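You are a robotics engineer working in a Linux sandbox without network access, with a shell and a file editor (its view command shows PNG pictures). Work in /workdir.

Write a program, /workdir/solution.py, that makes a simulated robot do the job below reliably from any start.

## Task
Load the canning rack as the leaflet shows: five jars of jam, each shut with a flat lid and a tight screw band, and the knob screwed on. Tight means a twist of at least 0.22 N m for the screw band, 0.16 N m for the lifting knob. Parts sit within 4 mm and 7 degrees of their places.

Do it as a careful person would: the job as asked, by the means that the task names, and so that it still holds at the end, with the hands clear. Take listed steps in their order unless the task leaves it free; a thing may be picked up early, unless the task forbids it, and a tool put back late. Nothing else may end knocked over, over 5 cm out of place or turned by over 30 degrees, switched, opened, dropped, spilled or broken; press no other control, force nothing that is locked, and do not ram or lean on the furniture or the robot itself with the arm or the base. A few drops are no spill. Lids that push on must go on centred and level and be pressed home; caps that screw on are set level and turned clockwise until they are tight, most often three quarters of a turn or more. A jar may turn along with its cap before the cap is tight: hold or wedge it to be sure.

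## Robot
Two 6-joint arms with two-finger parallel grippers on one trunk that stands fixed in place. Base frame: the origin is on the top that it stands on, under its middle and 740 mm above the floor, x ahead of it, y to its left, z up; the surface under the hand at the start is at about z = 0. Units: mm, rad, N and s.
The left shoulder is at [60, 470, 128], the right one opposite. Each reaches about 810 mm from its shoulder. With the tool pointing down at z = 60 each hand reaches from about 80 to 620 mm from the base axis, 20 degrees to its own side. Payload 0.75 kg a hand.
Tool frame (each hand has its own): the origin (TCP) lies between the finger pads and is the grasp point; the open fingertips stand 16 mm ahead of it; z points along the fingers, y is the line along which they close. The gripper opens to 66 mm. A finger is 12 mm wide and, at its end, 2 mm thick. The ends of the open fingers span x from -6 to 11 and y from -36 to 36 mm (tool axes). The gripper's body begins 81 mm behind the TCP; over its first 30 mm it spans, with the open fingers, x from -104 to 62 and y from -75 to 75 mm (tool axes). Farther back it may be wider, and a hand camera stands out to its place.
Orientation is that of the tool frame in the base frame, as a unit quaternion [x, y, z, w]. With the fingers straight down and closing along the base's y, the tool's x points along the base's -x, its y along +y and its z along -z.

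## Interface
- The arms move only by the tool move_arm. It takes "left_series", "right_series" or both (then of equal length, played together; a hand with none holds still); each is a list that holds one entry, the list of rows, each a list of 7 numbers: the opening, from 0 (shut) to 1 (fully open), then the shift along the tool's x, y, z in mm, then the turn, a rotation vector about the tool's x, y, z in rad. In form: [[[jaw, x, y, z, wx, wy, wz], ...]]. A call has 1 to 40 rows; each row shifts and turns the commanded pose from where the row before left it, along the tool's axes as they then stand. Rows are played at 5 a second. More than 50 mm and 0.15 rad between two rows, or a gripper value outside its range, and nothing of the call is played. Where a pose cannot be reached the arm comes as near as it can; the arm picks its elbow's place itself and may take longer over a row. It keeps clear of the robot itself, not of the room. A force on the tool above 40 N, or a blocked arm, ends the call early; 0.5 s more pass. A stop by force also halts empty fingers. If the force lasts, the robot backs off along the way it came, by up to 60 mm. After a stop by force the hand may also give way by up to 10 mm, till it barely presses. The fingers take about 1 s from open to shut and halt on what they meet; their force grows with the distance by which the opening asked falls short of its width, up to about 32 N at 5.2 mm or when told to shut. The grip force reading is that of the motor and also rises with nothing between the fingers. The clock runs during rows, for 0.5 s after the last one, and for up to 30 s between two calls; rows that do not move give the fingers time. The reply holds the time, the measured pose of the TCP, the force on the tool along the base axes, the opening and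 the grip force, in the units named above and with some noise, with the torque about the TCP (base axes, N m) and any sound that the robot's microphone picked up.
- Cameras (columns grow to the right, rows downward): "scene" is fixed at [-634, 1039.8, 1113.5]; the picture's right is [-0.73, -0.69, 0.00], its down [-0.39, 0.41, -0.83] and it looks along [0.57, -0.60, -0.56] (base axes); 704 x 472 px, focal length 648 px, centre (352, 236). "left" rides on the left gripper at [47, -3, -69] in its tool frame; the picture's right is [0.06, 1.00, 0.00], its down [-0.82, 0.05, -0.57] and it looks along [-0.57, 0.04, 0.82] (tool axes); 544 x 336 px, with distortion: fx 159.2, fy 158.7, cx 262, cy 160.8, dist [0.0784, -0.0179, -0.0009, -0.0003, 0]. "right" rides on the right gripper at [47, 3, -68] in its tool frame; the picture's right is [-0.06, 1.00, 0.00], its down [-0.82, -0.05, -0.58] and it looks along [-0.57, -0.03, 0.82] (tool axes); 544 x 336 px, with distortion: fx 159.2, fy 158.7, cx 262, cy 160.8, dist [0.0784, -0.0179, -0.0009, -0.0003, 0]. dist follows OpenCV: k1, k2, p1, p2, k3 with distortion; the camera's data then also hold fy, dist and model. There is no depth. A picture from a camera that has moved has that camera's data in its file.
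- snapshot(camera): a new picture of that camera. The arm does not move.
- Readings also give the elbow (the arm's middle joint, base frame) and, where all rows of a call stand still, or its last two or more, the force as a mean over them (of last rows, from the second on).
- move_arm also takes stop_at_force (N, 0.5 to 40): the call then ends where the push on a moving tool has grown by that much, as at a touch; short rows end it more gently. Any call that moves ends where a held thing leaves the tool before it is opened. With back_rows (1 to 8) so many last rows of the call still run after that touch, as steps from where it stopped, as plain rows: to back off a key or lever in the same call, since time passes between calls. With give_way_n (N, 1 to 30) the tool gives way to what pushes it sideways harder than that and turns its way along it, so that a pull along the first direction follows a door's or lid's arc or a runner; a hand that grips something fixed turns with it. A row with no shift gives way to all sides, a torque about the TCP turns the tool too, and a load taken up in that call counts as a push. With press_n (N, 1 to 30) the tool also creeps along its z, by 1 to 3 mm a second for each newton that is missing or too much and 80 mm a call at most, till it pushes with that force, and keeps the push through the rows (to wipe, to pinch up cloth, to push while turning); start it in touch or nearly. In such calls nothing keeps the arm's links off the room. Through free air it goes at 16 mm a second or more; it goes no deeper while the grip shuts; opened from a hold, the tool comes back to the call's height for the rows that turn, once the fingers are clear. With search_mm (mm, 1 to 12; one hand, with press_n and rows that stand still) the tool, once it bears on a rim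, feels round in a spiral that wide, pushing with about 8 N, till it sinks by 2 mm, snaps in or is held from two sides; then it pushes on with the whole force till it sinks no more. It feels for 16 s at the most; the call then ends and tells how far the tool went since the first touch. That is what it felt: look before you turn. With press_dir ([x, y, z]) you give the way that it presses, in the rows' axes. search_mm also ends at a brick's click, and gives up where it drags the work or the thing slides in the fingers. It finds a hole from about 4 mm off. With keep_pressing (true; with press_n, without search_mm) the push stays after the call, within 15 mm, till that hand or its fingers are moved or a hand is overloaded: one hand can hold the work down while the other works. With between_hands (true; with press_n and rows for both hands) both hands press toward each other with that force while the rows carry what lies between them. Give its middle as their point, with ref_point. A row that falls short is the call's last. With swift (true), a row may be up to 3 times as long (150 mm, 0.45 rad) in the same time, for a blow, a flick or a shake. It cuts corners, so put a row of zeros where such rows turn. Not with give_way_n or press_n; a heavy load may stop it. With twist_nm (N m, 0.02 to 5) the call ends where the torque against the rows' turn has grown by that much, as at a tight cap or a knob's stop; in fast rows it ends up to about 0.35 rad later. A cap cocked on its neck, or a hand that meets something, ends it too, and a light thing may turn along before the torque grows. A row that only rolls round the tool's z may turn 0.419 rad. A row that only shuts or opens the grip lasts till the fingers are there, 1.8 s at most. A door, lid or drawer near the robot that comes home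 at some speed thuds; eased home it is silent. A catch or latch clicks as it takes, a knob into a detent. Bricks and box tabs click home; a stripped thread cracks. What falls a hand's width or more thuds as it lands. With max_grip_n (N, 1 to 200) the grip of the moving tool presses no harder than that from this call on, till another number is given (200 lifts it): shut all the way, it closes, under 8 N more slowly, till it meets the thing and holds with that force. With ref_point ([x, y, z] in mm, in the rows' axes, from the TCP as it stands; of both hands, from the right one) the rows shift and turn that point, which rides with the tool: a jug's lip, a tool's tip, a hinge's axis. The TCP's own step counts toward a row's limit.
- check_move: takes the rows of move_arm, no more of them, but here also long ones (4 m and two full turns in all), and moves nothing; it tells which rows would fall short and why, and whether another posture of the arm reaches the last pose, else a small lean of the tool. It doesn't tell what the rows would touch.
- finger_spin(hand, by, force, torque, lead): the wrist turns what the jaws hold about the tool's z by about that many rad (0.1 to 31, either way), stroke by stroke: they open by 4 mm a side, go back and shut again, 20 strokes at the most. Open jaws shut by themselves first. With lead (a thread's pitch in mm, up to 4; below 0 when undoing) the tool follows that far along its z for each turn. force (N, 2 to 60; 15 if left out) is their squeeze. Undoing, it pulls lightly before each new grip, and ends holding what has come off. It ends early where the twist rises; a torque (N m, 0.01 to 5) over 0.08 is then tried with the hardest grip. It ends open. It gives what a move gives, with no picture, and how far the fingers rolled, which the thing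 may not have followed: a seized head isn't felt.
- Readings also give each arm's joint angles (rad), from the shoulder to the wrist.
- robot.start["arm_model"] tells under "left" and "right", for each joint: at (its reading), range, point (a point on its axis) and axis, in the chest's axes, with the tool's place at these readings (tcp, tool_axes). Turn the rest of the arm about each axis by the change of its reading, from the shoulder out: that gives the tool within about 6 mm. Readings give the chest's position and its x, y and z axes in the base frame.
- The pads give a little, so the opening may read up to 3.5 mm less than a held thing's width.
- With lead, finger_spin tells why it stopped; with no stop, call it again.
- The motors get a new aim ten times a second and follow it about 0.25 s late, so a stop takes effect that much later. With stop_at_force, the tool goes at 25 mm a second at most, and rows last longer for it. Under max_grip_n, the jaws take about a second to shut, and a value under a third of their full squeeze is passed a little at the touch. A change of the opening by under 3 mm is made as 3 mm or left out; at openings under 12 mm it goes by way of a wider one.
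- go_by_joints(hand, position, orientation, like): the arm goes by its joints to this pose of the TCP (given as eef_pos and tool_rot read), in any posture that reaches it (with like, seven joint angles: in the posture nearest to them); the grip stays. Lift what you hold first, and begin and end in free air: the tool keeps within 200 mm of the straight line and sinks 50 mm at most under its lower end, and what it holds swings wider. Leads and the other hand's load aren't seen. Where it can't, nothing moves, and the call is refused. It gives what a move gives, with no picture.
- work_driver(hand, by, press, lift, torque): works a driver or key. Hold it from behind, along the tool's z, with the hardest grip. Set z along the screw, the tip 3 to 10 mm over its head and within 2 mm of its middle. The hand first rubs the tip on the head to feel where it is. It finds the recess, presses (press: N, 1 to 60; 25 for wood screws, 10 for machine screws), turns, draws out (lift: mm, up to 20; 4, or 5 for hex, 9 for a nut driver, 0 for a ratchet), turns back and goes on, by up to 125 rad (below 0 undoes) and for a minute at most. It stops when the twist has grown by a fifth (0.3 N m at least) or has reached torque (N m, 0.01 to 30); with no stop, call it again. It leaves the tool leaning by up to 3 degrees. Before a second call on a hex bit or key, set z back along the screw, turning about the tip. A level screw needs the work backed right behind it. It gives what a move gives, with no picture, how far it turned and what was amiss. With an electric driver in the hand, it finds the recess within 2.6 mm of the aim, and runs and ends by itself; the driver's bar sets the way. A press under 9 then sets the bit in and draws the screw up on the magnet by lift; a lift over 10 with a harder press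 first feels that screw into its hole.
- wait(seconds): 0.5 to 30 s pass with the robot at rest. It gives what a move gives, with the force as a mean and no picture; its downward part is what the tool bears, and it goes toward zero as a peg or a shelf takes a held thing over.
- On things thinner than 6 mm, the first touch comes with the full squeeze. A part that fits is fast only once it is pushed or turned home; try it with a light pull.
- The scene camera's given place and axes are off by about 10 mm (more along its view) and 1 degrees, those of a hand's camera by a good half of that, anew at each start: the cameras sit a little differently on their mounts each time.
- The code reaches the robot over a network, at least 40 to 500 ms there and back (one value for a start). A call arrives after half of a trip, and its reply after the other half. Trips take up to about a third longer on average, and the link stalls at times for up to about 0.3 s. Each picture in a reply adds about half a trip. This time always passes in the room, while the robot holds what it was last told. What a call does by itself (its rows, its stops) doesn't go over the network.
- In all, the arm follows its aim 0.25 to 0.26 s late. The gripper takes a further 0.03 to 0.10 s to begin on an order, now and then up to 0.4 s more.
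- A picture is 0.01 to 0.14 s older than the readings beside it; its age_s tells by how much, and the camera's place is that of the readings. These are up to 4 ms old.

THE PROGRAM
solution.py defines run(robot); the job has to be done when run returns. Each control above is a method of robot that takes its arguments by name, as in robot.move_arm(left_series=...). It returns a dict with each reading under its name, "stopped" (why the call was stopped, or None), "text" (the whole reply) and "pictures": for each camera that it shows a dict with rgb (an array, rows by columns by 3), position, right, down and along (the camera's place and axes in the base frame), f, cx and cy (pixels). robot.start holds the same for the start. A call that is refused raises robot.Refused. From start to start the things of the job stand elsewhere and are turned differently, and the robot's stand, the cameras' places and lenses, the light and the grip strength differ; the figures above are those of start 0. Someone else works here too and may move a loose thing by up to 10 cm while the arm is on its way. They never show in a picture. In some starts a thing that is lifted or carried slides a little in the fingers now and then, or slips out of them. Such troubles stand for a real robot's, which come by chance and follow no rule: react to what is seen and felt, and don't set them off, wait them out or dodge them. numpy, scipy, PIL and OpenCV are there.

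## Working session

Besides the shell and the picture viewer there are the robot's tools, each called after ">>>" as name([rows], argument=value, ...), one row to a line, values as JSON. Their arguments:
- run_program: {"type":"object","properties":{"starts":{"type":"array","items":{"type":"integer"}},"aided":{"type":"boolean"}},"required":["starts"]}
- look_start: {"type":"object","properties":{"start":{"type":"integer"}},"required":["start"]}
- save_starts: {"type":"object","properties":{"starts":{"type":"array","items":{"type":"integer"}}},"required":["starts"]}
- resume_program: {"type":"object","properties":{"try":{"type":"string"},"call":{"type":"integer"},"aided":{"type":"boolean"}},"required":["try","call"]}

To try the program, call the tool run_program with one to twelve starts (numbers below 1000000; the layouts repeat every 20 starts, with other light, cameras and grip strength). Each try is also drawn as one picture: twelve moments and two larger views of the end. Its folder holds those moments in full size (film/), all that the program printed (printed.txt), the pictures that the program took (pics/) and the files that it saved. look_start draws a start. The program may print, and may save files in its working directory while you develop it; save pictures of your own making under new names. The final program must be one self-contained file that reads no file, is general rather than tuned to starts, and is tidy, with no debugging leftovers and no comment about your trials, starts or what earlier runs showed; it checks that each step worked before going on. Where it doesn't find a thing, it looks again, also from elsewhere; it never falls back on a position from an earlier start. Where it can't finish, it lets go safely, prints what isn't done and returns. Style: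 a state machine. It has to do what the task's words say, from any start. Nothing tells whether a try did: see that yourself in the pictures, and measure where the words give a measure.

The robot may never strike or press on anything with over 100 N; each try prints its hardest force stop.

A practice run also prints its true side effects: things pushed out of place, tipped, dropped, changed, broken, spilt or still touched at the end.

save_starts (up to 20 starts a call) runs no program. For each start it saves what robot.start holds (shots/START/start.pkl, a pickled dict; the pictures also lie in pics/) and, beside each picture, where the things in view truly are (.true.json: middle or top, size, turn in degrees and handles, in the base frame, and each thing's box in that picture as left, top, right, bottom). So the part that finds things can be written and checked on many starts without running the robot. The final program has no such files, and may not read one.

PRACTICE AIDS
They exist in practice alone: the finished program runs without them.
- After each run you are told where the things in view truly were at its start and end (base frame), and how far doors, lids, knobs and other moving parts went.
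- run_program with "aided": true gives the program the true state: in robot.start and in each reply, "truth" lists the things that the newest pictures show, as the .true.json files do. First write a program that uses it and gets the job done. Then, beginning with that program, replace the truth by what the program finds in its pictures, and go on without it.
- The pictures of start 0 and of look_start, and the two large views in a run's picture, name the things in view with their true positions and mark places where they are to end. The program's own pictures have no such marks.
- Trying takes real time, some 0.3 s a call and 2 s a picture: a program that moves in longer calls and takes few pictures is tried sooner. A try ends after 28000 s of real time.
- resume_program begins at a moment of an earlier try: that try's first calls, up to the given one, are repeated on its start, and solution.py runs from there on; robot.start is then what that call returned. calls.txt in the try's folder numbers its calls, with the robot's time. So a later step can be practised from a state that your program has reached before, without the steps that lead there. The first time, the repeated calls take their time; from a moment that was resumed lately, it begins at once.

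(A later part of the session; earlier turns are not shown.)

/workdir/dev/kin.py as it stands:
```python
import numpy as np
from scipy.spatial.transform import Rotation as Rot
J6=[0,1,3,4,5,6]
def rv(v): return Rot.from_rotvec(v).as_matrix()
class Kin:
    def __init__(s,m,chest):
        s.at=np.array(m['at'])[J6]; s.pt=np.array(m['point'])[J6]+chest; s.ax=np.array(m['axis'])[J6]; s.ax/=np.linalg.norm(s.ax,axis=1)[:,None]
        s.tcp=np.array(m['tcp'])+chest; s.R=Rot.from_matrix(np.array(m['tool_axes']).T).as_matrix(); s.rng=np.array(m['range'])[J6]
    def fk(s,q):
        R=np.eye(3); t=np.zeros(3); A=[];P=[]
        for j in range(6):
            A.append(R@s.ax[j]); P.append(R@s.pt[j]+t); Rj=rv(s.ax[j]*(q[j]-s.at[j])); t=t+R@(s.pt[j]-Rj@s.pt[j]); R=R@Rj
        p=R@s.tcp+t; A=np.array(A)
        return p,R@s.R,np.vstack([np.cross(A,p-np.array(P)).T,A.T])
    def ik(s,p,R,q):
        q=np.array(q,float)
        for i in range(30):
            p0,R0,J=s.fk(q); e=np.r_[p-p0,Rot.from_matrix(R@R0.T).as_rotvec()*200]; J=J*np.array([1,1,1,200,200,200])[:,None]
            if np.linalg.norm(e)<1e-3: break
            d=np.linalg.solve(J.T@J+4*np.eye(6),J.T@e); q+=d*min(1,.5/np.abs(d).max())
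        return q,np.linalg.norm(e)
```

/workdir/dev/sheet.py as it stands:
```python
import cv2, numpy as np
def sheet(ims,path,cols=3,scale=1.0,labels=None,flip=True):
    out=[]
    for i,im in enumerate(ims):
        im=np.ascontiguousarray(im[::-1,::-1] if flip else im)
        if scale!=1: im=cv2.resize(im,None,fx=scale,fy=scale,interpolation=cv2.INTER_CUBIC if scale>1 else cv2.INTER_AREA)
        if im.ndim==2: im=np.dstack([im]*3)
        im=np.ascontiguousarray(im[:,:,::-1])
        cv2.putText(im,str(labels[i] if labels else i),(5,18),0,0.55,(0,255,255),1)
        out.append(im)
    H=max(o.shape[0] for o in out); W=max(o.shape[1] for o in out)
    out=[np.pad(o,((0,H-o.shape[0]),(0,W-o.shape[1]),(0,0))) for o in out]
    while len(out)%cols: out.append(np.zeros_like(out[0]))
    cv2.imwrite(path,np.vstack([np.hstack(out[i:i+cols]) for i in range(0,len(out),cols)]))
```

```bash
cd /workdir; cat > dev/fric.py <<'EOF'
import sys,pickle; sys.path.insert(0,'/workdir/dev')
from kin import *
import cv2
np.set_printoptions(precision=1,suppress=True,linewidth=200)
im=np.full((4*260,6*260,3),255,'u1'); row=0
for run in sys.argv[1:]:
  D=pickle.load(open(f'/workdir/runs/{run}/data.pkl','rb'))
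  for h in('left','right'):
    K=Kin(D['model'][h],np.array([0,0,128.])); E=[];Tq=[];dq=[];qp=None; fe=[]
    for l in D['log']:
        if l['tag']!='fric': continue
        r=l['r']; q=np.array(r[h+'_joint angles'])[J6]; fe.append(K.fk(q)[0]-r[h+'_eef_pos'])
        qc,_=K.ik(*l['cmd'][h],q); J=K.fk(q)[2]
        tau=J.T@np.r_[np.array(r[h+'_mean force'])/1000,r[h+'_moment']]
        E.append(qc-q); Tq.append(tau); dq.append(q-qp if qp is not None else 0*q); qp=q
    E=np.array(E)*1e3;Tq=np.array(Tq);dq=np.array(dq)*1e3
    print(run,h,'fk err',np.std(fe,0),np.mean(fe,0))
    for j in range(6):
        o=[]
        for b in range(3):
            sl=slice(b*24+1,b*24+24); e=E[sl,j]; d=dq[sl,j]; t=Tq[sl,j]; k=np.polyfit(e,t,1)
            o.append('up %5.1f(%.1f) dn %5.1f(%.1f) k %5.0f e0 %5.1f'%(e[d>3].mean(),e[d>3].std(),e[d<-3].mean(),e[d<-3].std(),k[0]*1e3,-k[1]/k[0]))
            for x,y in zip(d,e): cv2.circle(im,(int(j*260+130+np.clip(x*3,-125,125)),int(row*260+130-y*4)),2,[(255,0,0),(0,150,0),(0,0,255)][b],-1)
        print(j,' | '.join(o)); cv2.rectangle(im,(j*260,row*260),(j*260+260,row*260+260),(0,0,0)); cv2.line(im,(j*260,row*260+130),(j*260+260,row*260+130),(200,200,200))
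    row+=1
cv2.imwrite('/workdir/v/a.png',im)
EOF
python3 dev/fric.py 004_start0 004_start3 2>/dev/null
```

```text
004_start0 left fk err [0.3 0.3 0.3] [-0.1 -0.1 -0.1]
0 up   2.8(2.0) dn  -3.9(3.2) k   -24 e0  -1.5 | up   1.2(2.0) dn  -2.6(1.6) k   -40 e0  -1.4 | up   3.0(1.7) dn  -1.4(2.0) k   -58 e0   0.9
1 up  -0.8(2.6) dn -13.9(3.0) k    29 e0 -12.3 | up  -4.5(2.2) dn -32.8(1.7) k    17 e0 -41.8 | up  -3.7(2.8) dn -29.9(3.8) k     7 e0 -70.6
2 up  -1.2(1.8) dn -14.4(2.4) k  -329 e0  -7.8 | up   0.2(3.8) dn -14.8(3.2) k  -358 e0  -7.8 | up  -1.6(5.5) dn -18.0(4.2) k  -270 e0 -10.8
3 up   3.8(2.1) dn  -2.5(1.3) k   -13 e0   2.7 | up   2.2(2.1) dn  -4.9(2.3) k   -14 e0  -1.5 | up   3.5(2.4) dn  -3.8(2.3) k   -17 e0  -0.7
4 up   4.0(3.9) dn  -3.2(3.2) k   123 e0   1.8 | up   5.0(2.0) dn  -4.4(4.1) k   224 e0   2.5 | up   6.7(3.8) dn  -3.2(4.0) k   159 e0   4.0
5 up   2.1(2.3) dn  -2.0(3.9) k     1 e0  -7.8 | up   2.0(3.5) dn  -0.4(2.9) k     0 e0  16.5 | up   6.0(3.1) dn   0.7(2.0) k    -0 e0  15.3
004_start0 right fk err [0.3 0.2 0.3] [-0. -0. -0.]
0 up   3.8(2.6) dn  -2.4(5.0) k   -13 e0   1.5 | up   1.1(1.9) dn  -2.5(1.6) k   -19 e0   0.1 | up  -0.5(1.5) dn  -4.3(0.9) k   -21 e0  -2.1
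1 up  -1.5(2.4) dn -13.9(3.5) k    44 e0 -12.4 | up  -5.0(2.2) dn -28.2(3.5) k    -4 e0  53.5 | up  -4.9(0.9) dn -29.1(2.0) k    24 e0 -33.2
2 up  -0.4(2.9) dn -18.3(3.4) k  -250 e0  -9.3 | up  -0.1(3.9) dn -16.4(4.2) k  -305 e0  -8.3 | up  -0.1(3.6) dn -14.6(4.0) k  -357 e0  -7.8
3 up   5.0(1.9) dn  -3.0(1.7) k   -20 e0  -0.3 | up   3.0(3.0) dn  -3.5(2.5) k   -14 e0  -0.6 | up   5.7(2.6) dn  -1.1(2.2) k   -17 e0   1.3
4 up   7.3(2.0) dn  -1.7(2.2) k    31 e0  10.8 | up   5.5(3.4) dn  -3.2(3.3) k   141 e0   3.3 | up   1.8(2.5) dn  -3.1(2.7) k   209 e0  -0.5
5 up   2.3(4.7) dn  -1.9(4.2) k     1 e0   7.5 | up   2.9(3.9) dn  -1.3(3.3) k     1 e0   8.9 | up  -0.0(2.3) dn  -5.1(2.2) k     0 e0  78.0
004_start3 left fk err [0.3 0.2 0.3] [-0. -0.  0.]
0 up   1.6(2.8) dn  -3.6(3.9) k   -14 e0  -1.6 | up   1.5(1.4) dn  -1.4(1.7) k   -51 e0   0.4 | up   3.2(2.4) dn  -0.7(1.4) k   -20 e0   1.8
1 up   0.9(2.0) dn -13.5(2.1) k    26 e0 -12.3 | up  -3.7(2.8) dn -32.0(1.9) k    10 e0 -55.4 | up  -3.8(1.9) dn -28.8(1.9) k    -2 e0 106.9
2 up  -2.8(2.1) dn -15.5(2.0) k  -339 e0  -9.3 | up  -0.8(4.2) dn -16.9(4.0) k  -294 e0  -9.8 | up  -2.8(2.9) dn -13.2(2.7) k  -439 e0  -8.6
3 up   2.9(3.0) dn  -3.1(2.5) k   -11 e0   2.4 | up   2.2(2.4) dn  -4.5(2.4) k   -11 e0   1.6 | up   1.6(1.6) dn  -2.9(2.5) k   -17 e0  -0.7
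4 up   3.8(2.8) dn  -2.1(3.6) k   164 e0   1.9 | up   5.3(4.0) dn  -3.6(3.7) k   248 e0   2.9 | up   2.1(2.3) dn  -2.9(3.0) k   263 e0   1.1
5 up   1.4(3.3) dn  -4.7(4.6) k    -1 e0  18.9 | up   3.9(2.7) dn  -1.3(2.2) k    -3 e0   2.2 | up   6.9(2.2) dn   0.8(2.8) k    -3 e0   3.1
004_start3 right fk err [0.2 0.3 0.3] [-0.   0.1 -0. ]
0 up   2.2(3.7) dn  -0.9(2.6) k    -7 e0   1.1 | up   2.3(1.6) dn  -1.7(1.9) k   -19 e0  -0.6 | up  -0.1(2.0) dn  -4.1(1.9) k   -21 e0  -3.3
1 up  -0.5(1.8) dn -14.3(2.1) k    37 e0 -13.7 | up  -3.9(4.0) dn -25.4(1.9) k   -11 e0  11.6 | up  -5.7(1.4) dn -31.4(2.6) k     6 e0 -74.5
2 up  -1.9(2.1) dn -17.1(2.5) k  -299 e0  -9.4 | up  -0.4(3.7) dn -16.2(3.5) k  -264 e0  -8.5 | up   0.6(4.0) dn -13.2(2.9) k  -357 e0  -6.5
3 up   3.2(1.5) dn  -2.7(3.2) k   -17 e0  -0.8 | up   2.7(2.4) dn  -3.2(1.7) k   -17 e0   0.4 | up   5.7(2.5) dn  -1.4(1.6) k   -18 e0   0.9
4 up   6.2(2.3) dn  -3.6(1.9) k    17 e0  16.8 | up   5.4(3.8) dn  -4.2(3.1) k    85 e0   5.3 | up   4.5(2.4) dn  -5.6(3.6) k   250 e0   0.3
5 up   2.0(5.7) dn  -2.2(4.0) k     1 e0  -2.7 | up   3.9(2.4) dn  -1.9(3.6) k    -1 e0   1.6 | up   0.4(3.1) dn  -5.7(3.4) k     0 e0 -219.2
```

```bash
cd /workdir
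python3 -c "
import sys; sys.path.insert(0,'dev')
from sheet import *; import pickle
D=pickle.load(open('runs/004_start0/data.pkl','rb')); S=D['shots']
print([(i,s['tag'][:6]) for i,s in enumerate(S)])
print([t for t in S[-1]['truth'] if 'knob' in t['name']])
E=pickle.load(open('runs/004_start3/data.pkl','rb'))['shots']
print([t for t in E[-1]['truth'] if 'knob' in t['name']])
c=lambda s:s['pic']['rgb'][0:230,130:400]
sheet([c(S[9]),c(E[9]),c(E[13]),c(S[17]),c(E[16]),c(E[17]),c(S[23]),c(S[29]),c(S[31]),c(E[23]),c(S[35]),c(E[35])],'v/a.png',cols=3,scale=2)
"
```

```text
[(0, 'open'), (1, 'open'), (2, 'open'), (3, 'open'), (4, 'open'), (5, 'open'), (6, 'open'), (7, 'open'), (8, 'rack'), (9, 'rack'), (10, 'rack'), (11, 'rack'), (12, 'rack'), (13, 'rack'), (14, 'rack'), (15, 'rack'), (16, 'cannin'), (17, 'cannin'), (18, 'cannin'), (19, 'cannin'), (20, 'cannin'), (21, 'cannin'), (22, 'flat l'), (23, 'flat l'), (24, 'flat l'), (25, 'flat l'), (26, 'flat l'), (27, 'flat l'), (28, 'screw '), (29, 'screw '), (30, 'screw '), (31, 'screw '), (32, 'screw '), (33, 'screw '), (34, 'knob'), (35, 'knob')]
[]
[]
```

View /workdir/v/a.png

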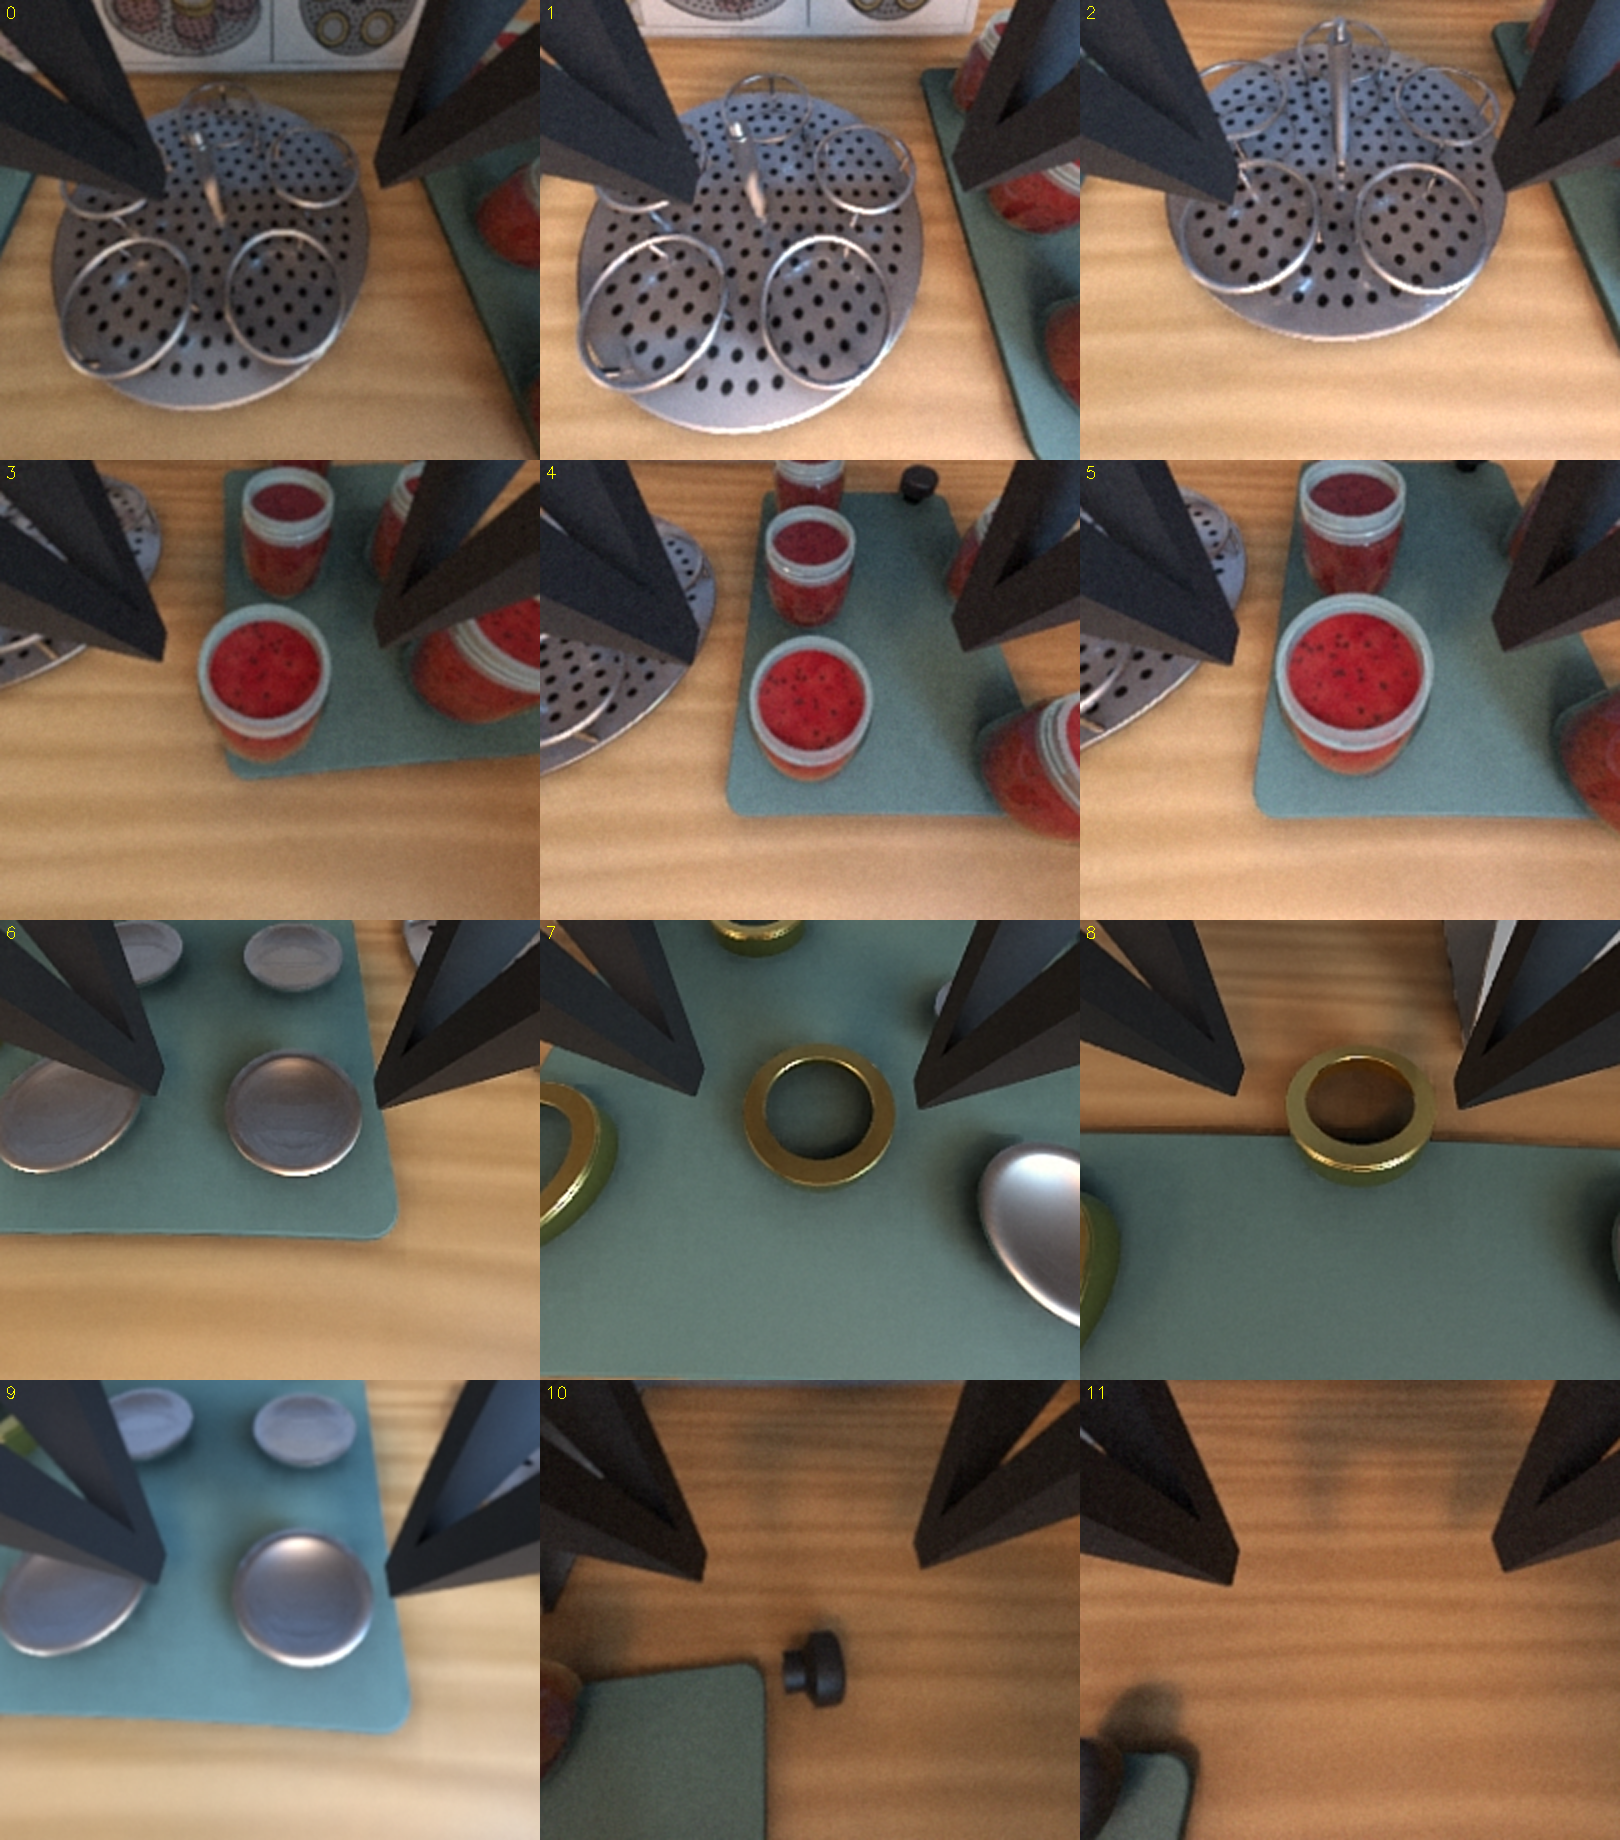

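```bash
cd /workdir
cat > dev/vis0.py <<'EOF'
import numpy as np, cv2
from scipy.spatial.transform import Rotation as Rot
def rv(v): return Rot.from_rotvec(v).as_matrix()
def unit(v): return v/np.linalg.norm(v,axis=-1,keepdims=True)
def samp(im,uv):
    sh=uv.shape[:-1]; uv=np.asarray(uv,'f4').reshape(-1,sh[-1],2)
    return cv2.remap(im,uv,None,cv2.INTER_LINEAR,borderMode=cv2.BORDER_REPLICATE).reshape(sh+im.shape[2:])
def proj(P,pic):
    z=np.maximum(P[...,2],1.); x=P[...,0]/z; y=P[...,1]/z; k1,k2,p1,p2,k3=pic['dist']; r2=np.minimum(x*x+y*y,3.6); g=1+r2*(k1+r2*k2)
    return np.stack([pic['f']*(x*g+2*p1*x*y+p2*(r2+2*x*x))+pic['cx'],pic['fy']*(y*g+p1*(r2+2*y*y)+2*p2*x*y)+pic['cy']],-1)
def rays(uv,pic):
    f=np.array([pic['f'],pic['fy']]); xy=(uv-[pic['cx'],pic['cy']])/f
    for i in range(8): xy=xy+(uv-proj(np.concatenate([xy,np.ones_like(xy[...,:1])],-1),pic))/f*.9
    return np.concatenate([xy,np.ones_like(xy[...,:1])],-1)
def nominal(pic,r,h):
    Rm=Rot.from_quat(r[h+'_tool_rot']).as_matrix(); t=np.array(r[h+'_eef_pos'])
    C=Rm.T@np.array([pic['right'],pic['down'],pic['along']]).T
    return Rot.from_matrix(C).as_matrix(),Rm.T@(pic['position']-t)
EOF
cat > dev/rack0.py <<'EOF'
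import sys,pickle; sys.path.insert(0,'/workdir/dev')
from vis0 import *; from sheet import sheet
np.set_printoptions(precision=2,suppress=True,linewidth=200)
segs,cams=pickle.load(open('/workdir/dev/finger.pkl','rb')); cal={n:(nom[0]@rv(x[3:]),nom[1]+nom[0]@x[:3]) for n,nom,x in cams}
E=pickle.load(open('/workdir/runs/004_start3/data.pkl','rb'))['shots']; ims=[]
for i in (9,12):
    s=E[i]; h='right'; r=s['r']; Rt=Rot.from_quat(r[h+'_tool_rot']).as_matrix(); C,c=cal['003_start3right']
    R=Rt@C; t=np.array(r[h+'_eef_pos'])+Rt@c; print(t,s['pic']['position'])
    g=np.arange(-130,130,1/3.); X,Y=np.meshgrid(g,g,indexing='ij'); P=np.stack([371+X,-35+Y,0*X+4],-1)
    ims.append(samp(s['pic']['rgb'],proj((P-t)@R,s['pic'])))
sheet(ims,'/workdir/v/a.png',cols=2)
EOF
python3 dev/rack0.py
```

```text
[286.95 -60.14 204.77] [281.8 -61.8 216.4]
[297.78 -37.11 198.64] [292.3 -36.  210.4]
```

View /workdir/v/a.png

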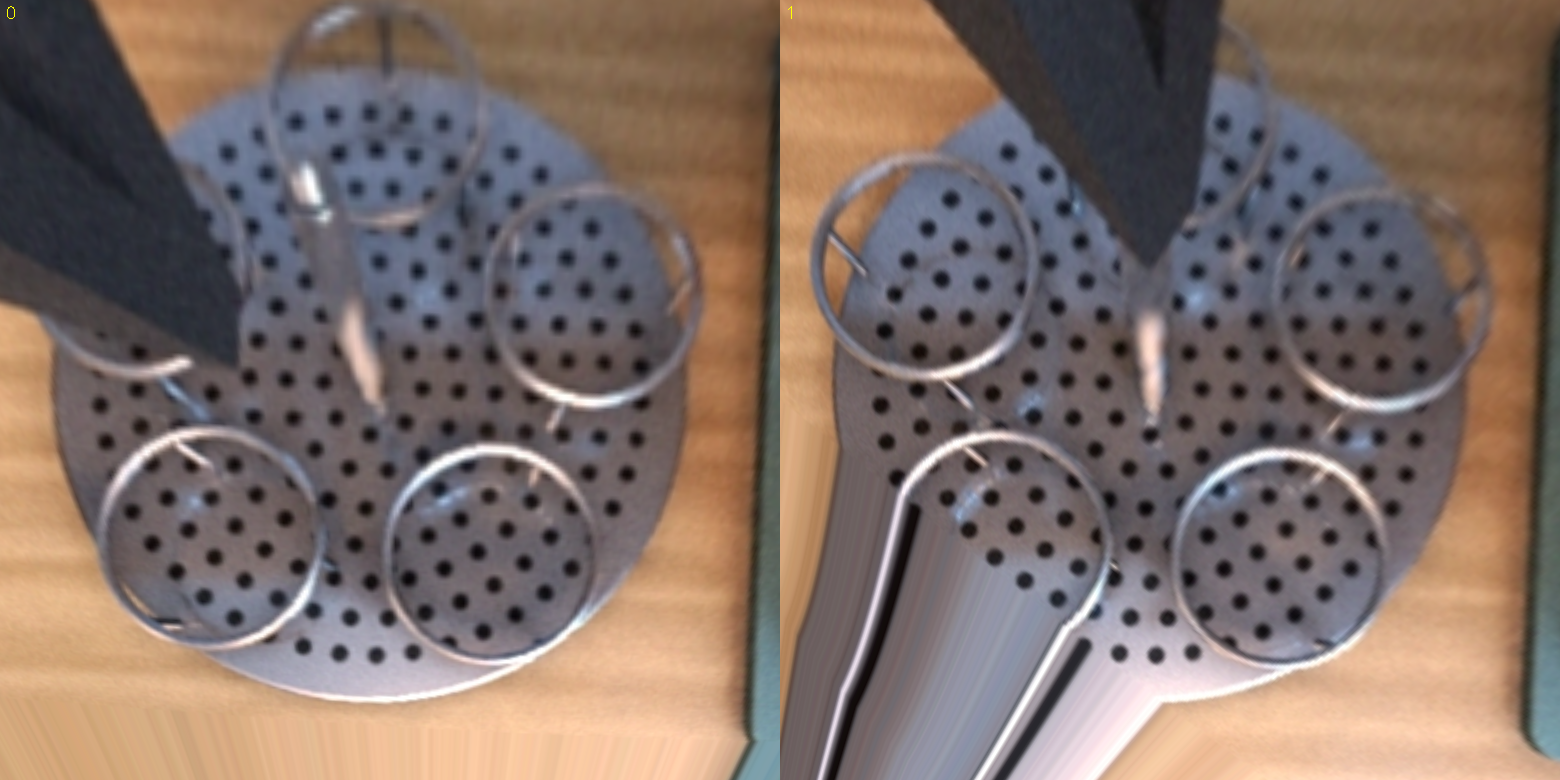

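```bash
cd /workdir; cat > dev/rack1.py <<'EOF'
import sys,pickle; sys.path.insert(0,'/workdir/dev')
from vis0 import *; from sheet import sheet
from scipy.optimize import least_squares
from scipy import ndimage as ndi
np.set_printoptions(precision=2,suppress=True,linewidth=200)
segs,cams=pickle.load(open('/workdir/dev/finger.pkl','rb')); cal={n:(nom[0]@rv(x[3:]),nom[1]+nom[0]@x[:3]) for n,nom,x in cams}
E=pickle.load(open('/workdir/runs/004_start3/data.pkl','rb'))['shots']
s=E[9]; h='right'; r=s['r']; Rt=Rot.from_quat(r[h+'_tool_rot']).as_matrix(); C,c=cal['003_start3right']
R=Rt@C; t=np.array(r[h+'_eef_pos'])+Rt@c
g=np.arange(-115,115,.5); X,Y=np.meshgrid(g,g,indexing='ij'); P=np.stack([371+X,-35+Y,0*X+4],-1)
im=np.log(samp(s['pic']['rgb'].astype('f4').mean(2),proj((P-t)@R,s['pic']))+5)
d=cv2.GaussianBlur(im,(0,0),6)-cv2.GaussianBlur(im,(0,0),2.5)
pk=np.argwhere((d==ndi.maximum_filter(d,13))&(d>.16)); H=g[pk]; H=H[np.linalg.norm(H-[-1,5],axis=1)<96]
def warp(H,x):
    A=np.array([[1+x[0],x[1]],[x[1],1-x[0]]]); Q=(H-x[2:4])@A; return Q/(1+Q@x[4:6]*1e-3)[:,None]
def f(x):
    r=np.linalg.norm(warp(H,x),axis=1); k=np.round((r-x[6])/x[7]); return r-x[6]-k*x[7]
best=min((least_squares(f,[0,0,cx,cy,0,0,90,st],loss='cauchy',f_scale=.5) for cx in(-3,0,3) for cy in(3,6,9) for st in(11.5,12,12.5)),key=lambda r:r.cost)
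x=best.x; print(x,len(H),np.median(np.abs(best.fun)))
Q=warp(H,x); r=np.linalg.norm(Q,axis=1); k=np.round((r-x[6])/x[7]); a=np.arctan2(Q[:,1],Q[:,0])-np.radians(-93)
for kk in np.unique(k):
    m=(k==kk)&(np.abs(best.fun)<.9); sc=[(abs(np.exp(1j*n*a[m]).mean()),n) for n in range(4,60)]; v,n=max(sc)
    print(kk,m.sum(),r[m].mean().round(2),n,round(v,2),'phase(rad*n)',np.angle(np.exp(1j*n*a[m]).mean()).round(2),'deg',np.degrees(np.angle(np.exp(1j*n*a[m]).mean())/n).round(2))
EOF
python3 dev/rack1.py
```

```text
[-0.1   0.66 30.66  3.29 36.75 22.32 17.15 -0.31] 170 0.072473897139405
-16106.0 1 4948.47 59 1.0 phase(rad*n) -3.02 deg -2.93
-1931.0 1 608.3 59 1.0 phase(rad*n) 1.75 deg 1.7
-1616.0 1 511.93 59 1.0 phase(rad*n) -0.83 deg -0.8
-762.0 1 250.53 59 1.0 phase(rad*n) -2.55 deg -2.48
-419.0 1 145.53 59 1.0 phase(rad*n) -1.11 deg -1.08
-405.0 1 141.27 59 1.0 phase(rad*n) -1.95 deg -1.9
-389.0 1 136.3 59 1.0 phase(rad*n) -1.66 deg -1.61
-363.0 1 128.24 59 1.0 phase(rad*n) 2.98 deg 2.9
-263.0 1 97.68 59 1.0 phase(rad*n) -0.55 deg -0.54
-249.0 1 93.34 59 1.0 phase(rad*n) 2.41 deg 2.34
-243.0 1 91.66 59 1.0 phase(rad*n) 0.9 deg 0.87
-225.0 2 86.07 14 1.0 phase(rad*n) 1.82 deg 7.46
-224.0 1 85.67 59 1.0 phase(rad*n) -0.17 deg -0.16
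-222.0 1 85.09 59 1.0 phase(rad*n) -2.39 deg -2.32
-211.0 1 81.73 59 1.0 phase(rad*n) 2.32 deg 2.26
-178.0 1 71.68 59 1.0 phase(rad*n) 1.91 deg 1.85
-161.0 1 66.44 59 1.0 phase(rad*n) 0.08 deg 0.08
-159.0 1 65.9 59 1.0 phase(rad*n) 2.86 deg 2.78
-133.0 1 57.94 59 1.0 phase(rad*n) 0.83 deg 0.81
-126.0 1 55.76 59 1.0 phase(rad*n) 3.14 deg 3.05
-117.0 1 52.89 59 1.0 phase(rad*n) -3.07 deg -2.99
-116.0 1 52.62 59 1.0 phase(rad*n) 1.89 deg 1.84
-108.0 1 50.16 59 1.0 phase(rad*n) 2.0 deg 1.95
-107.0 1 49.83 59 1.0 phase(rad*n) 3.01 deg 2.92
-101.0 1 48.06 59 1.0 phase(rad*n) 0.21 deg 0.2
-99.0 2 47.5 25 1.0 phase(rad*n) -0.49 deg -1.12
-94.0 1 46.04 59 1.0 phase(rad*n) -1.02 deg -0.99
-92.0 1 45.24 59 1.0 phase(rad*n) -2.26 deg -2.19
-89.0 1 44.43 59 1.0 phase(rad*n) 2.95 deg 2.87
-86.0 1 43.58 59 1.0 phase(rad*n) 0.5 deg 0.48
-85.0 1 43.1 59 1.0 phase(rad*n) 2.2 deg 2.13
-83.0 1 42.52 59 1.0 phase(rad*n) 1.39 deg 1.35
-81.0 1 41.91 59 1.0 phase(rad*n) -1.58 deg -1.53
-78.0 1 40.96 59 1.0 phase(rad*n) 2.62 deg 2.55
-75.0 2 40.13 27 1.0 phase(rad*n) 0.1 deg 0.21
-74.0 1 39.96 59 1.0 phase(rad*n) -2.97 deg -2.89
-72.0 1 39.26 59 1.0 phase(rad*n) -1.39 deg -1.35
-70.0 1 38.45 59 1.0 phase(rad*n) 0.32 deg 0.31
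-69.0 1 38.15 59 1.0 phase(rad*n) -2.09 deg -2.03
-68.0 1 37.92 59 1.0 phase(rad*n) 0.12 deg 0.12
-67.0 1 37.58 59 1.0 phase(rad*n) -0.04 deg -0.04
-64.0 1 36.66 59 1.0 phase(rad*n) -3.13 deg -3.04
-61.0 2 35.81 25 1.0 phase(rad*n) 0.33 deg 0.76
-60.0 1 35.38 59 1.0 phase(rad*n) 1.85 deg 1.8
-59.0 2 35.34 58 1.0 phase(rad*n) -2.85 deg -2.81
-58.0 1 34.81 59 1.0 phase(rad*n) -2.7 deg -2.62
-57.0 1 34.59 59 1.0 phase(rad*n) 2.25 deg 2.19
-56.0 4 34.3 4 0.67 phase(rad*n) 2.89 deg 41.44
-53.0 1 33.44 59 1.0 phase(rad*n) 0.57 deg 0.56
-52.0 1 33.17 59 1.0 phase(rad*n) 0.92 deg 0.89
-51.0 2 32.73 59 1.0 phase(rad*n) -2.76 deg -2.68
-50.0 2 32.54 26 1.0 phase(rad*n) 0.75 deg 1.65
-49.0 2 32.19 47 1.0 phase(rad*n) 1.7 deg 2.07
-48.0 3 31.85 50 0.92 phase(rad*n) 1.72 deg 1.97
-47.0 2 31.59 4 1.0 phase(rad*n) -3.04 deg -43.58
-46.0 4 31.27 15 0.84 phase(rad*n) 0.41 deg 1.58
-45.0 1 31.03 59 1.0 phase(rad*n) -2.15 deg -2.08
-44.0 3 30.57 4 0.93 phase(rad*n) -2.93 deg -41.98
-43.0 1 30.29 59 1.0 phase(rad*n) -0.16 deg -0.15
-42.0 5 30.08 4 0.92 phase(rad*n) -3.05 deg -43.71
-41.0 3 29.72 22 0.89 phase(rad*n) -1.79 deg -4.65
-40.0 2 29.39 27 1.0 phase(rad*n) -0.88 deg -1.86
-39.0 6 29.08 5 0.89 phase(rad*n) -0.73 deg -8.42
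-38.0 4 28.84 4 0.94 phase(rad*n) -2.96 deg -42.4
-37.0 4 28.4 4 0.93 phase(rad*n) -3.09 deg -44.31
-36.0 5 28.15 6 0.98 phase(rad*n) 1.79 deg 17.07
-35.0 3 27.85 4 0.97 phase(rad*n) 3.12 deg 44.71
-34.0 3 27.64 4 1.0 phase(rad*n) -3.03 deg -43.36
-23.0 1 24.26 59 1.0 phase(rad*n) -2.96 deg -2.87
-21.0 1 23.55 59 1.0 phase(rad*n) 0.26 deg 0.26
-20.0 2 23.24 9 1.0 phase(rad*n) -2.52 deg -16.03
-17.0 1 22.49 59 1.0 phase(rad*n) -1.43 deg -1.39
-16.0 2 22.08 50 1.0 phase(rad*n) -2.43 deg -2.78
-15.0 2 21.7 34 1.0 phase(rad*n) 0.19 deg 0.32
-14.0 1 21.55 59 1.0 phase(rad*n) -0.48 deg -0.47
-13.0 1 21.12 59 1.0 phase(rad*n) -2.11 deg -2.05
-12.0 1 20.93 59 1.0 phase(rad*n) -0.95 deg -0.92
-11.0 1 20.56 59 1.0 phase(rad*n) -1.8 deg -1.75
-10.0 2 20.2 21 1.0 phase(rad*n) 1.64 deg 4.48
-9.0 3 19.94 59 0.99 phase(rad*n) -0.77 deg -0.75
-8.0 1 19.69 59 1.0 phase(rad*n) 3.05 deg 2.96
-7.0 4 19.3 8 0.87 phase(rad*n) 0.95 deg 6.82
-6.0 3 18.97 18 0.96 phase(rad*n) 1.45 deg 4.62
-5.0 2 18.66 19 1.0 phase(rad*n) 0.57 deg 1.72
-4.0 1 18.34 59 1.0 phase(rad*n) 1.69 deg 1.64
-2.0 4 17.73 23 0.81 phase(rad*n) 2.81 deg 6.99
-1.0 1 17.35 59 1.0 phase(rad*n) 2.98 deg 2.89
2.0 4 16.55 57 0.87 phase(rad*n) -2.34 deg -2.35
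3.0 1 16.15 59 1.0 phase(rad*n) 1.61 deg 1.56
4.0 1 15.99 59 1.0 phase(rad*n) -0.69 deg -0.67
5.0 2 15.64 54 1.0 phase(rad*n) -2.02 deg -2.14
7.0 2 15.05 52 1.0 phase(rad*n) 2.88 deg 3.17
8.0 2 14.76 4 1.0 phase(rad*n) 2.12 deg 30.37
9.0 1 14.3 59 1.0 phase(rad*n) -1.93 deg -1.87
10.0 2 13.97 5 1.0 phase(rad*n) -1.58 deg -18.09
14.0 1 12.75 59 1.0 phase(rad*n) 0.22 deg 0.22
15.0 1 12.49 59 1.0 phase(rad*n) 2.38 deg 2.31
19.0 2 11.36 53 1.0 phase(rad*n) -2.56 deg -2.77
22.0 1 10.34 59 1.0 phase(rad*n) -0.03 deg -0.03
27.0 2 8.83 25 1.0 phase(rad*n) 2.74 deg 6.28
28.0 1 8.53 59 1.0 phase(rad*n) 1.47 deg 1.43
```

```bash
cd /workdir; sed -i 's/loss=.cauchy.,f_scale=.5)/loss="cauchy",f_scale=.5,bounds=([-.05,-.05,-10,-10,-1,-1,85,11],[.05,.05,12,12,1,1,95,13.5]))/' dev/rack1.py; python3 dev/rack1.py | head -12
```

```text
[ 0.   -0.    1.3   5.41  0.05  0.12 90.35 12.32] 170 0.14678101986037717
-7.0 1 4.48 59 1.0 phase(rad*n) -1.02 deg -0.99
-6.0 8 16.55 8 0.93 phase(rad*n) -0.12 deg -0.89
-5.0 13 28.73 14 0.99 phase(rad*n) -0.09 deg -0.35
-4.0 16 41.05 20 0.99 phase(rad*n) -0.17 deg -0.49
-3.0 19 53.31 27 0.97 phase(rad*n) -0.22 deg -0.48
-2.0 26 65.76 33 0.93 phase(rad*n) -0.31 deg -0.54
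-1.0 34 78.03 39 0.99 phase(rad*n) -0.29 deg -0.42
-0.0 35 90.36 46 0.97 phase(rad*n) -0.32 deg -0.4
```

```bash
cd /workdir
cat > dev/rack2.py <<'EOF'
import sys,pickle; sys.path.insert(0,'/workdir/dev')
from vis0 import *; from sheet import sheet
from kin import Kin,J6
from scipy.optimize import least_squares
from scipy.spatial import cKDTree
from scipy import ndimage as ndi
np.set_printoptions(precision=2,suppress=True,linewidth=200)
segs,cams=pickle.load(open('/workdir/dev/finger.pkl','rb')); cal={n:(nom[0]@rv(x[3:]),nom[1]+nom[0]@x[:3]) for n,nom,x in cams}
STEP=12.3; ZP=4.
HO=np.array([[STEP*(k+4/3)*np.cos(2*np.pi*i/n),STEP*(k+4/3)*np.sin(2*np.pi*i/n),ZP] for k,n in enumerate([8,14,20,27,33,39,46]) for i in range(n)]); tree=cKDTree(HO[:,:2])
def blobs(pic,R,t):
    g=np.arange(-115,115,.5); X,Y=np.meshgrid(g,g,indexing='ij'); P=np.stack([X,Y,0*X+ZP],-1); uv=proj((P-t)@R,pic)
    im=np.log(samp(pic['rgb'].astype('f4').mean(2),uv)+5); d=cv2.GaussianBlur(im,(0,0),6)-cv2.GaussianBlur(im,(0,0),2.5)
    pk=np.argwhere((d==ndi.maximum_filter(d,13))&(d>.12)&(uv>3).all(-1)&(uv<[540,332]).all(-1)); pk=pk[((pk>2)&(pk<456)).all(1)]; i,j=pk.T
    dx=(d[i+1,j]-d[i-1,j])/2/(2*d[i,j]-d[i+1,j]-d[i-1,j]+1e-9); dy=(d[i,j+1]-d[i,j-1])/2/(2*d[i,j]-d[i,j+1]-d[i,j-1]+1e-9)
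    return proj((np.stack([g[i]+dx/2,g[j]+dy/2,0*dx+ZP],1)-t)@R,pic)
def plane(ray,R,t):
    d=ray@R.T; return (t+d*((ZP-t[2])/d[:,2])[:,None])[:,:2]
rng=np.random.default_rng(0); out=[]
for run,cn,tr in [('004_start0','003_start0',(404,-63,-89)),('004_start3','003_start3',(371,-35,-93)),('003_start0','003_start0',(404,-63,-89)),('003_start3','003_start3',(371,-35,-93))]:
  D=pickle.load(open(f'/workdir/runs/{run}/data.pkl','rb'))
  for k,s in enumerate(D['shots']):
    if not(s['tag']=='rack' or (s['tag'] in('roll',))): continue
    h=s['cam']; r=s['r']; Rt=Rot.from_quat(r[h+'_tool_rot']).as_matrix(); C,c=cal[cn+h]; W=rv([0,0,np.radians(tr[2])]); o=np.array([tr[0],tr[1],0.])
    p=np.array(r[h+'_eef_pos']); R0=W.T@Rt@C; t0=W.T@(p+Rt@c-o); uv=blobs(s['pic'],R0,t0); ray=rays(uv,s['pic'])
    ctr=np.array([0,0,ZP])
    def pose(x): Q=rv(x[3:]); return Q@R0,ctr+Q@(t0-ctr)+x[:3]
    def cost(x,sg): return np.exp(-(tree.query(plane(ray,*pose(x)))[0]/sg)**2/2).sum()
    def ref(x):
        for sg in(3,2,1.2,.7):
            dd,ix=tree.query(plane(ray,*pose(x))); m=dd<2*sg
            if m.sum()<10: return x
            def f(x): R,t=pose(x); return (proj((HO[ix[m]]-t)@R,s['pic'])-uv[m]).ravel()
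            x=least_squares(f,x,loss='cauchy',f_scale=sg/3,x_scale=[1,1,1,.01,.01,.01],max_nfev=10).x
        return x
    X=rng.normal(size=(5000,6))*[8,8,6,.03,.03,.02]; sc=[cost(x,2) for x in X]; x=max((ref(X[i]) for i in np.argsort(sc)[-6:]),key=lambda x:cost(x,.6))
    R,t=pose(x); dd,ix=tree.query(plane(ray,R,t)); m=dd<1
    Rtrue=W@R@C.T; ptrue=W@t+o-Rtrue@c
    print(run,k,h[0],p,'n',m.sum(),'rms %.2f'%np.sqrt((dd[m]**2).mean()),'dp',ptrue-p,'drot',np.degrees(Rot.from_matrix(Rtrue@Rt.T).as_rotvec()),'q6 %.2f'%r[h+'_joint angles'][6])
    out.append((run,k,R,t,m.sum()))
pickle.dump(out,open('/workdir/dev/rackposes.pkl','wb'))
EOF
time python3 dev/rack2.py
```

```text
004_start0 8 r [342.7 -94.1 191.3] n 142 rms 0.31 dp [ 0.5  -3.15  4.5 ] drot [-1.05 -0.1   1.39] q6 0.93
004_start0 9 r [363.5 -93.9 145.6] n 142 rms 0.30 dp [ 1.1  -3.02  3.2 ] drot [-1.05 -0.04  1.5 ] q6 0.90
004_start0 10 r [362.9 -95.  143.7] n 138 rms 0.27 dp [ 0.88 -3.5   3.36] drot [-0.88  0.11  1.55] q6 0.09
004_start0 11 r [363.  -94.8 142.7] n 138 rms 0.25 dp [ 1.39 -3.48  3.44] drot [-1.06  0.43  1.4 ] q6 -0.70
004_start0 12 r [363.6 -93.9 141.9] n 145 rms 0.24 dp [ 1.17 -2.49  3.28] drot [-1.22 -0.01  1.36] q6 1.49
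004_start0 13 r [331.7 -63.7 125.1] n 138 rms 0.31 dp [ 0.2  -2.86  2.34] drot [-0.91 -0.05  1.43] q6 0.99
004_start0 14 r [ 402.6 -135.2  113.6] n 123 rms 0.29 dp [ 1.47 -3.38  2.8 ] drot [-1.04 -0.02  1.42] q6 0.78
004_start0 15 r [ 312.9 -122.4   97. ] n 130 rms 0.32 dp [ 0.17 -4.75  2.11] drot [-0.93  0.1   1.59] q6 0.24
004_start3 8 r [308.3 -66.1 192.3] n 145 rms 0.27 dp [-0.81 -2.51  2.52] drot [-1.14  0.45  0.29] q6 1.02
004_start3 9 r [329.2 -65.6 147.7] n 143 rms 0.26 dp [-0.07 -2.85  1.38] drot [-1.14  0.48  0.25] q6 0.98
004_start3 10 r [329.2 -65.6 144.5] n 146 rms 0.26 dp [-0.4  -3.43  1.28] drot [-0.86  0.63  0.24] q6 0.19
004_start3 11 r [329.2 -66.  143.3] n 140 rms 0.24 dp [-0.16 -3.09  1.77] drot [-1.12  0.81  0.3 ] q6 -0.62
004_start3 12 r [329.5 -66.2 141.9] n 142 rms 0.26 dp [-0.01 -2.54  1.53] drot [-1.29  0.5   0.23] q6 1.58
004_start3 13 r [298.6 -37.6 123.4] n 145 rms 0.29 dp [-0.61 -2.4   0.49] drot [-1.06  0.42  0.31] q6 1.07
004_start3 14 r [ 369.6 -109.1  113. ] n 112 rms 0.25 dp [ 0.63 -3.74  1.02] drot [-0.96  0.65  0.28] q6 0.86
004_start3 15 r [280.7 -95.9  95.4] n 141 rms 0.28 dp [-1.15 -3.73  0.36] drot [-1.08  0.58  0.22] q6 0.34
003_start0 14 r [402.9 -63.6 161.8] n 152 rms 0.25 dp [ 1.44 -1.49  3.96] drot [-1.09 -0.05  1.33] q6 0.87
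003_start0 15 r [403.4 -63.4 161.8] n 160 rms 0.27 dp [ 1.5  -2.14  3.99] drot [-0.98  0.07  1.34] q6 0.17
003_start0 16 r [403.2 -63.2 160.9] n 156 rms 0.23 dp [ 1.95 -2.35  3.95] drot [-1.    0.26  1.27] q6 -0.53
003_start0 17 r [402.9 -63.7 159.3] n 148 rms 0.26 dp [ 2.29 -1.16  3.75] drot [-1.26  0.    1.32] q6 1.57
003_start0 18 r [403.3 -63.4 156.2] n 143 rms 0.25 dp [ 2.36 -1.36  3.81] drot [-1.2   0.02  1.3 ] q6 2.27
003_start0 25 l [365.2  12.2 172.4] n 138 rms 0.22 dp [1.11 9.33 5.01] drot [ 0.29  1.97 -2.39] q6 0.98
003_start0 26 l [364.8  11.2 172.6] n 131 rms 0.23 dp [1.04 9.57 4.1 ] drot [ 0.4   1.84 -2.43] q6 1.68
003_start0 27 l [363.8  11.6 169.9] n 87 rms 0.23 dp [ 0.79 10.05  3.71] drot [ 0.29  1.72 -2.42] q6 2.38
003_start0 28 l [363.7  10.9 173. ] n 145 rms 0.31 dp [ 0.46 10.01  3.82] drot [ 0.25  1.86 -2.43] q6 0.29
003_start0 29 l [363.9  11.2 172.4] n 144 rms 0.31 dp [ 1.01 10.16  3.4 ] drot [ 0.29  2.11 -2.42] q6 -0.41
003_start3 14 r [370.5 -36.2 160.9] n 148 rms 0.21 dp [ 0.57 -2.06  1.72] drot [-1.14  0.56  0.34] q6 0.95
003_start3 15 r [371.2 -35.7 160.5] n 154 rms 0.21 dp [ 0.51 -2.75  1.81] drot [-0.8   0.62  0.24] q6 0.26
003_start3 16 r [370.9 -35.9 162.3] n 155 rms 0.24 dp [ 0.59 -2.7   1.8 ] drot [-0.91  0.78  0.22] q6 -0.45
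003_start3 17 r [370.8 -36.1 161.2] n 146 rms 0.28 dp [ 1.21 -2.17  1.9 ] drot [-1.2   0.59  0.29] q6 1.64
003_start3 18 r [371.4 -35.3 156.6] n 135 rms 0.23 dp [ 1.17 -2.51  1.62] drot [-1.09  0.64  0.28] q6 2.34
003_start3 25 l [353.9   4.1 168.7] n 135 rms 0.23 dp [ 1.65 12.03 -0.67] drot [ 1.42  3.19 -4.74] q6 1.01
003_start3 26 l [353.6   2.7 153.5] n 126 rms 0.23 dp [3.04 9.96 4.26] drot [ 0.37  2.47 -4.58] q6 1.71
003_start3 27 l [352.3   1.9 153.7] n 112 rms 0.20 dp [3.33 9.46 4.45] drot [ 0.66  2.39 -4.56] q6 2.41
003_start3 28 l [352.1   2.4 153.6] n 142 rms 0.28 dp [3.16 9.87 4.75] drot [ 0.44  2.74 -4.49] q6 0.31
003_start3 29 l [352.7   2.  152.5] n 145 rms 0.29 dp [ 3.1  10.4   3.95] drot [ 0.46  2.91 -4.57] q6 -0.39
real	0m21.644s
user	0m21.171s
sys	0m0.410s
```

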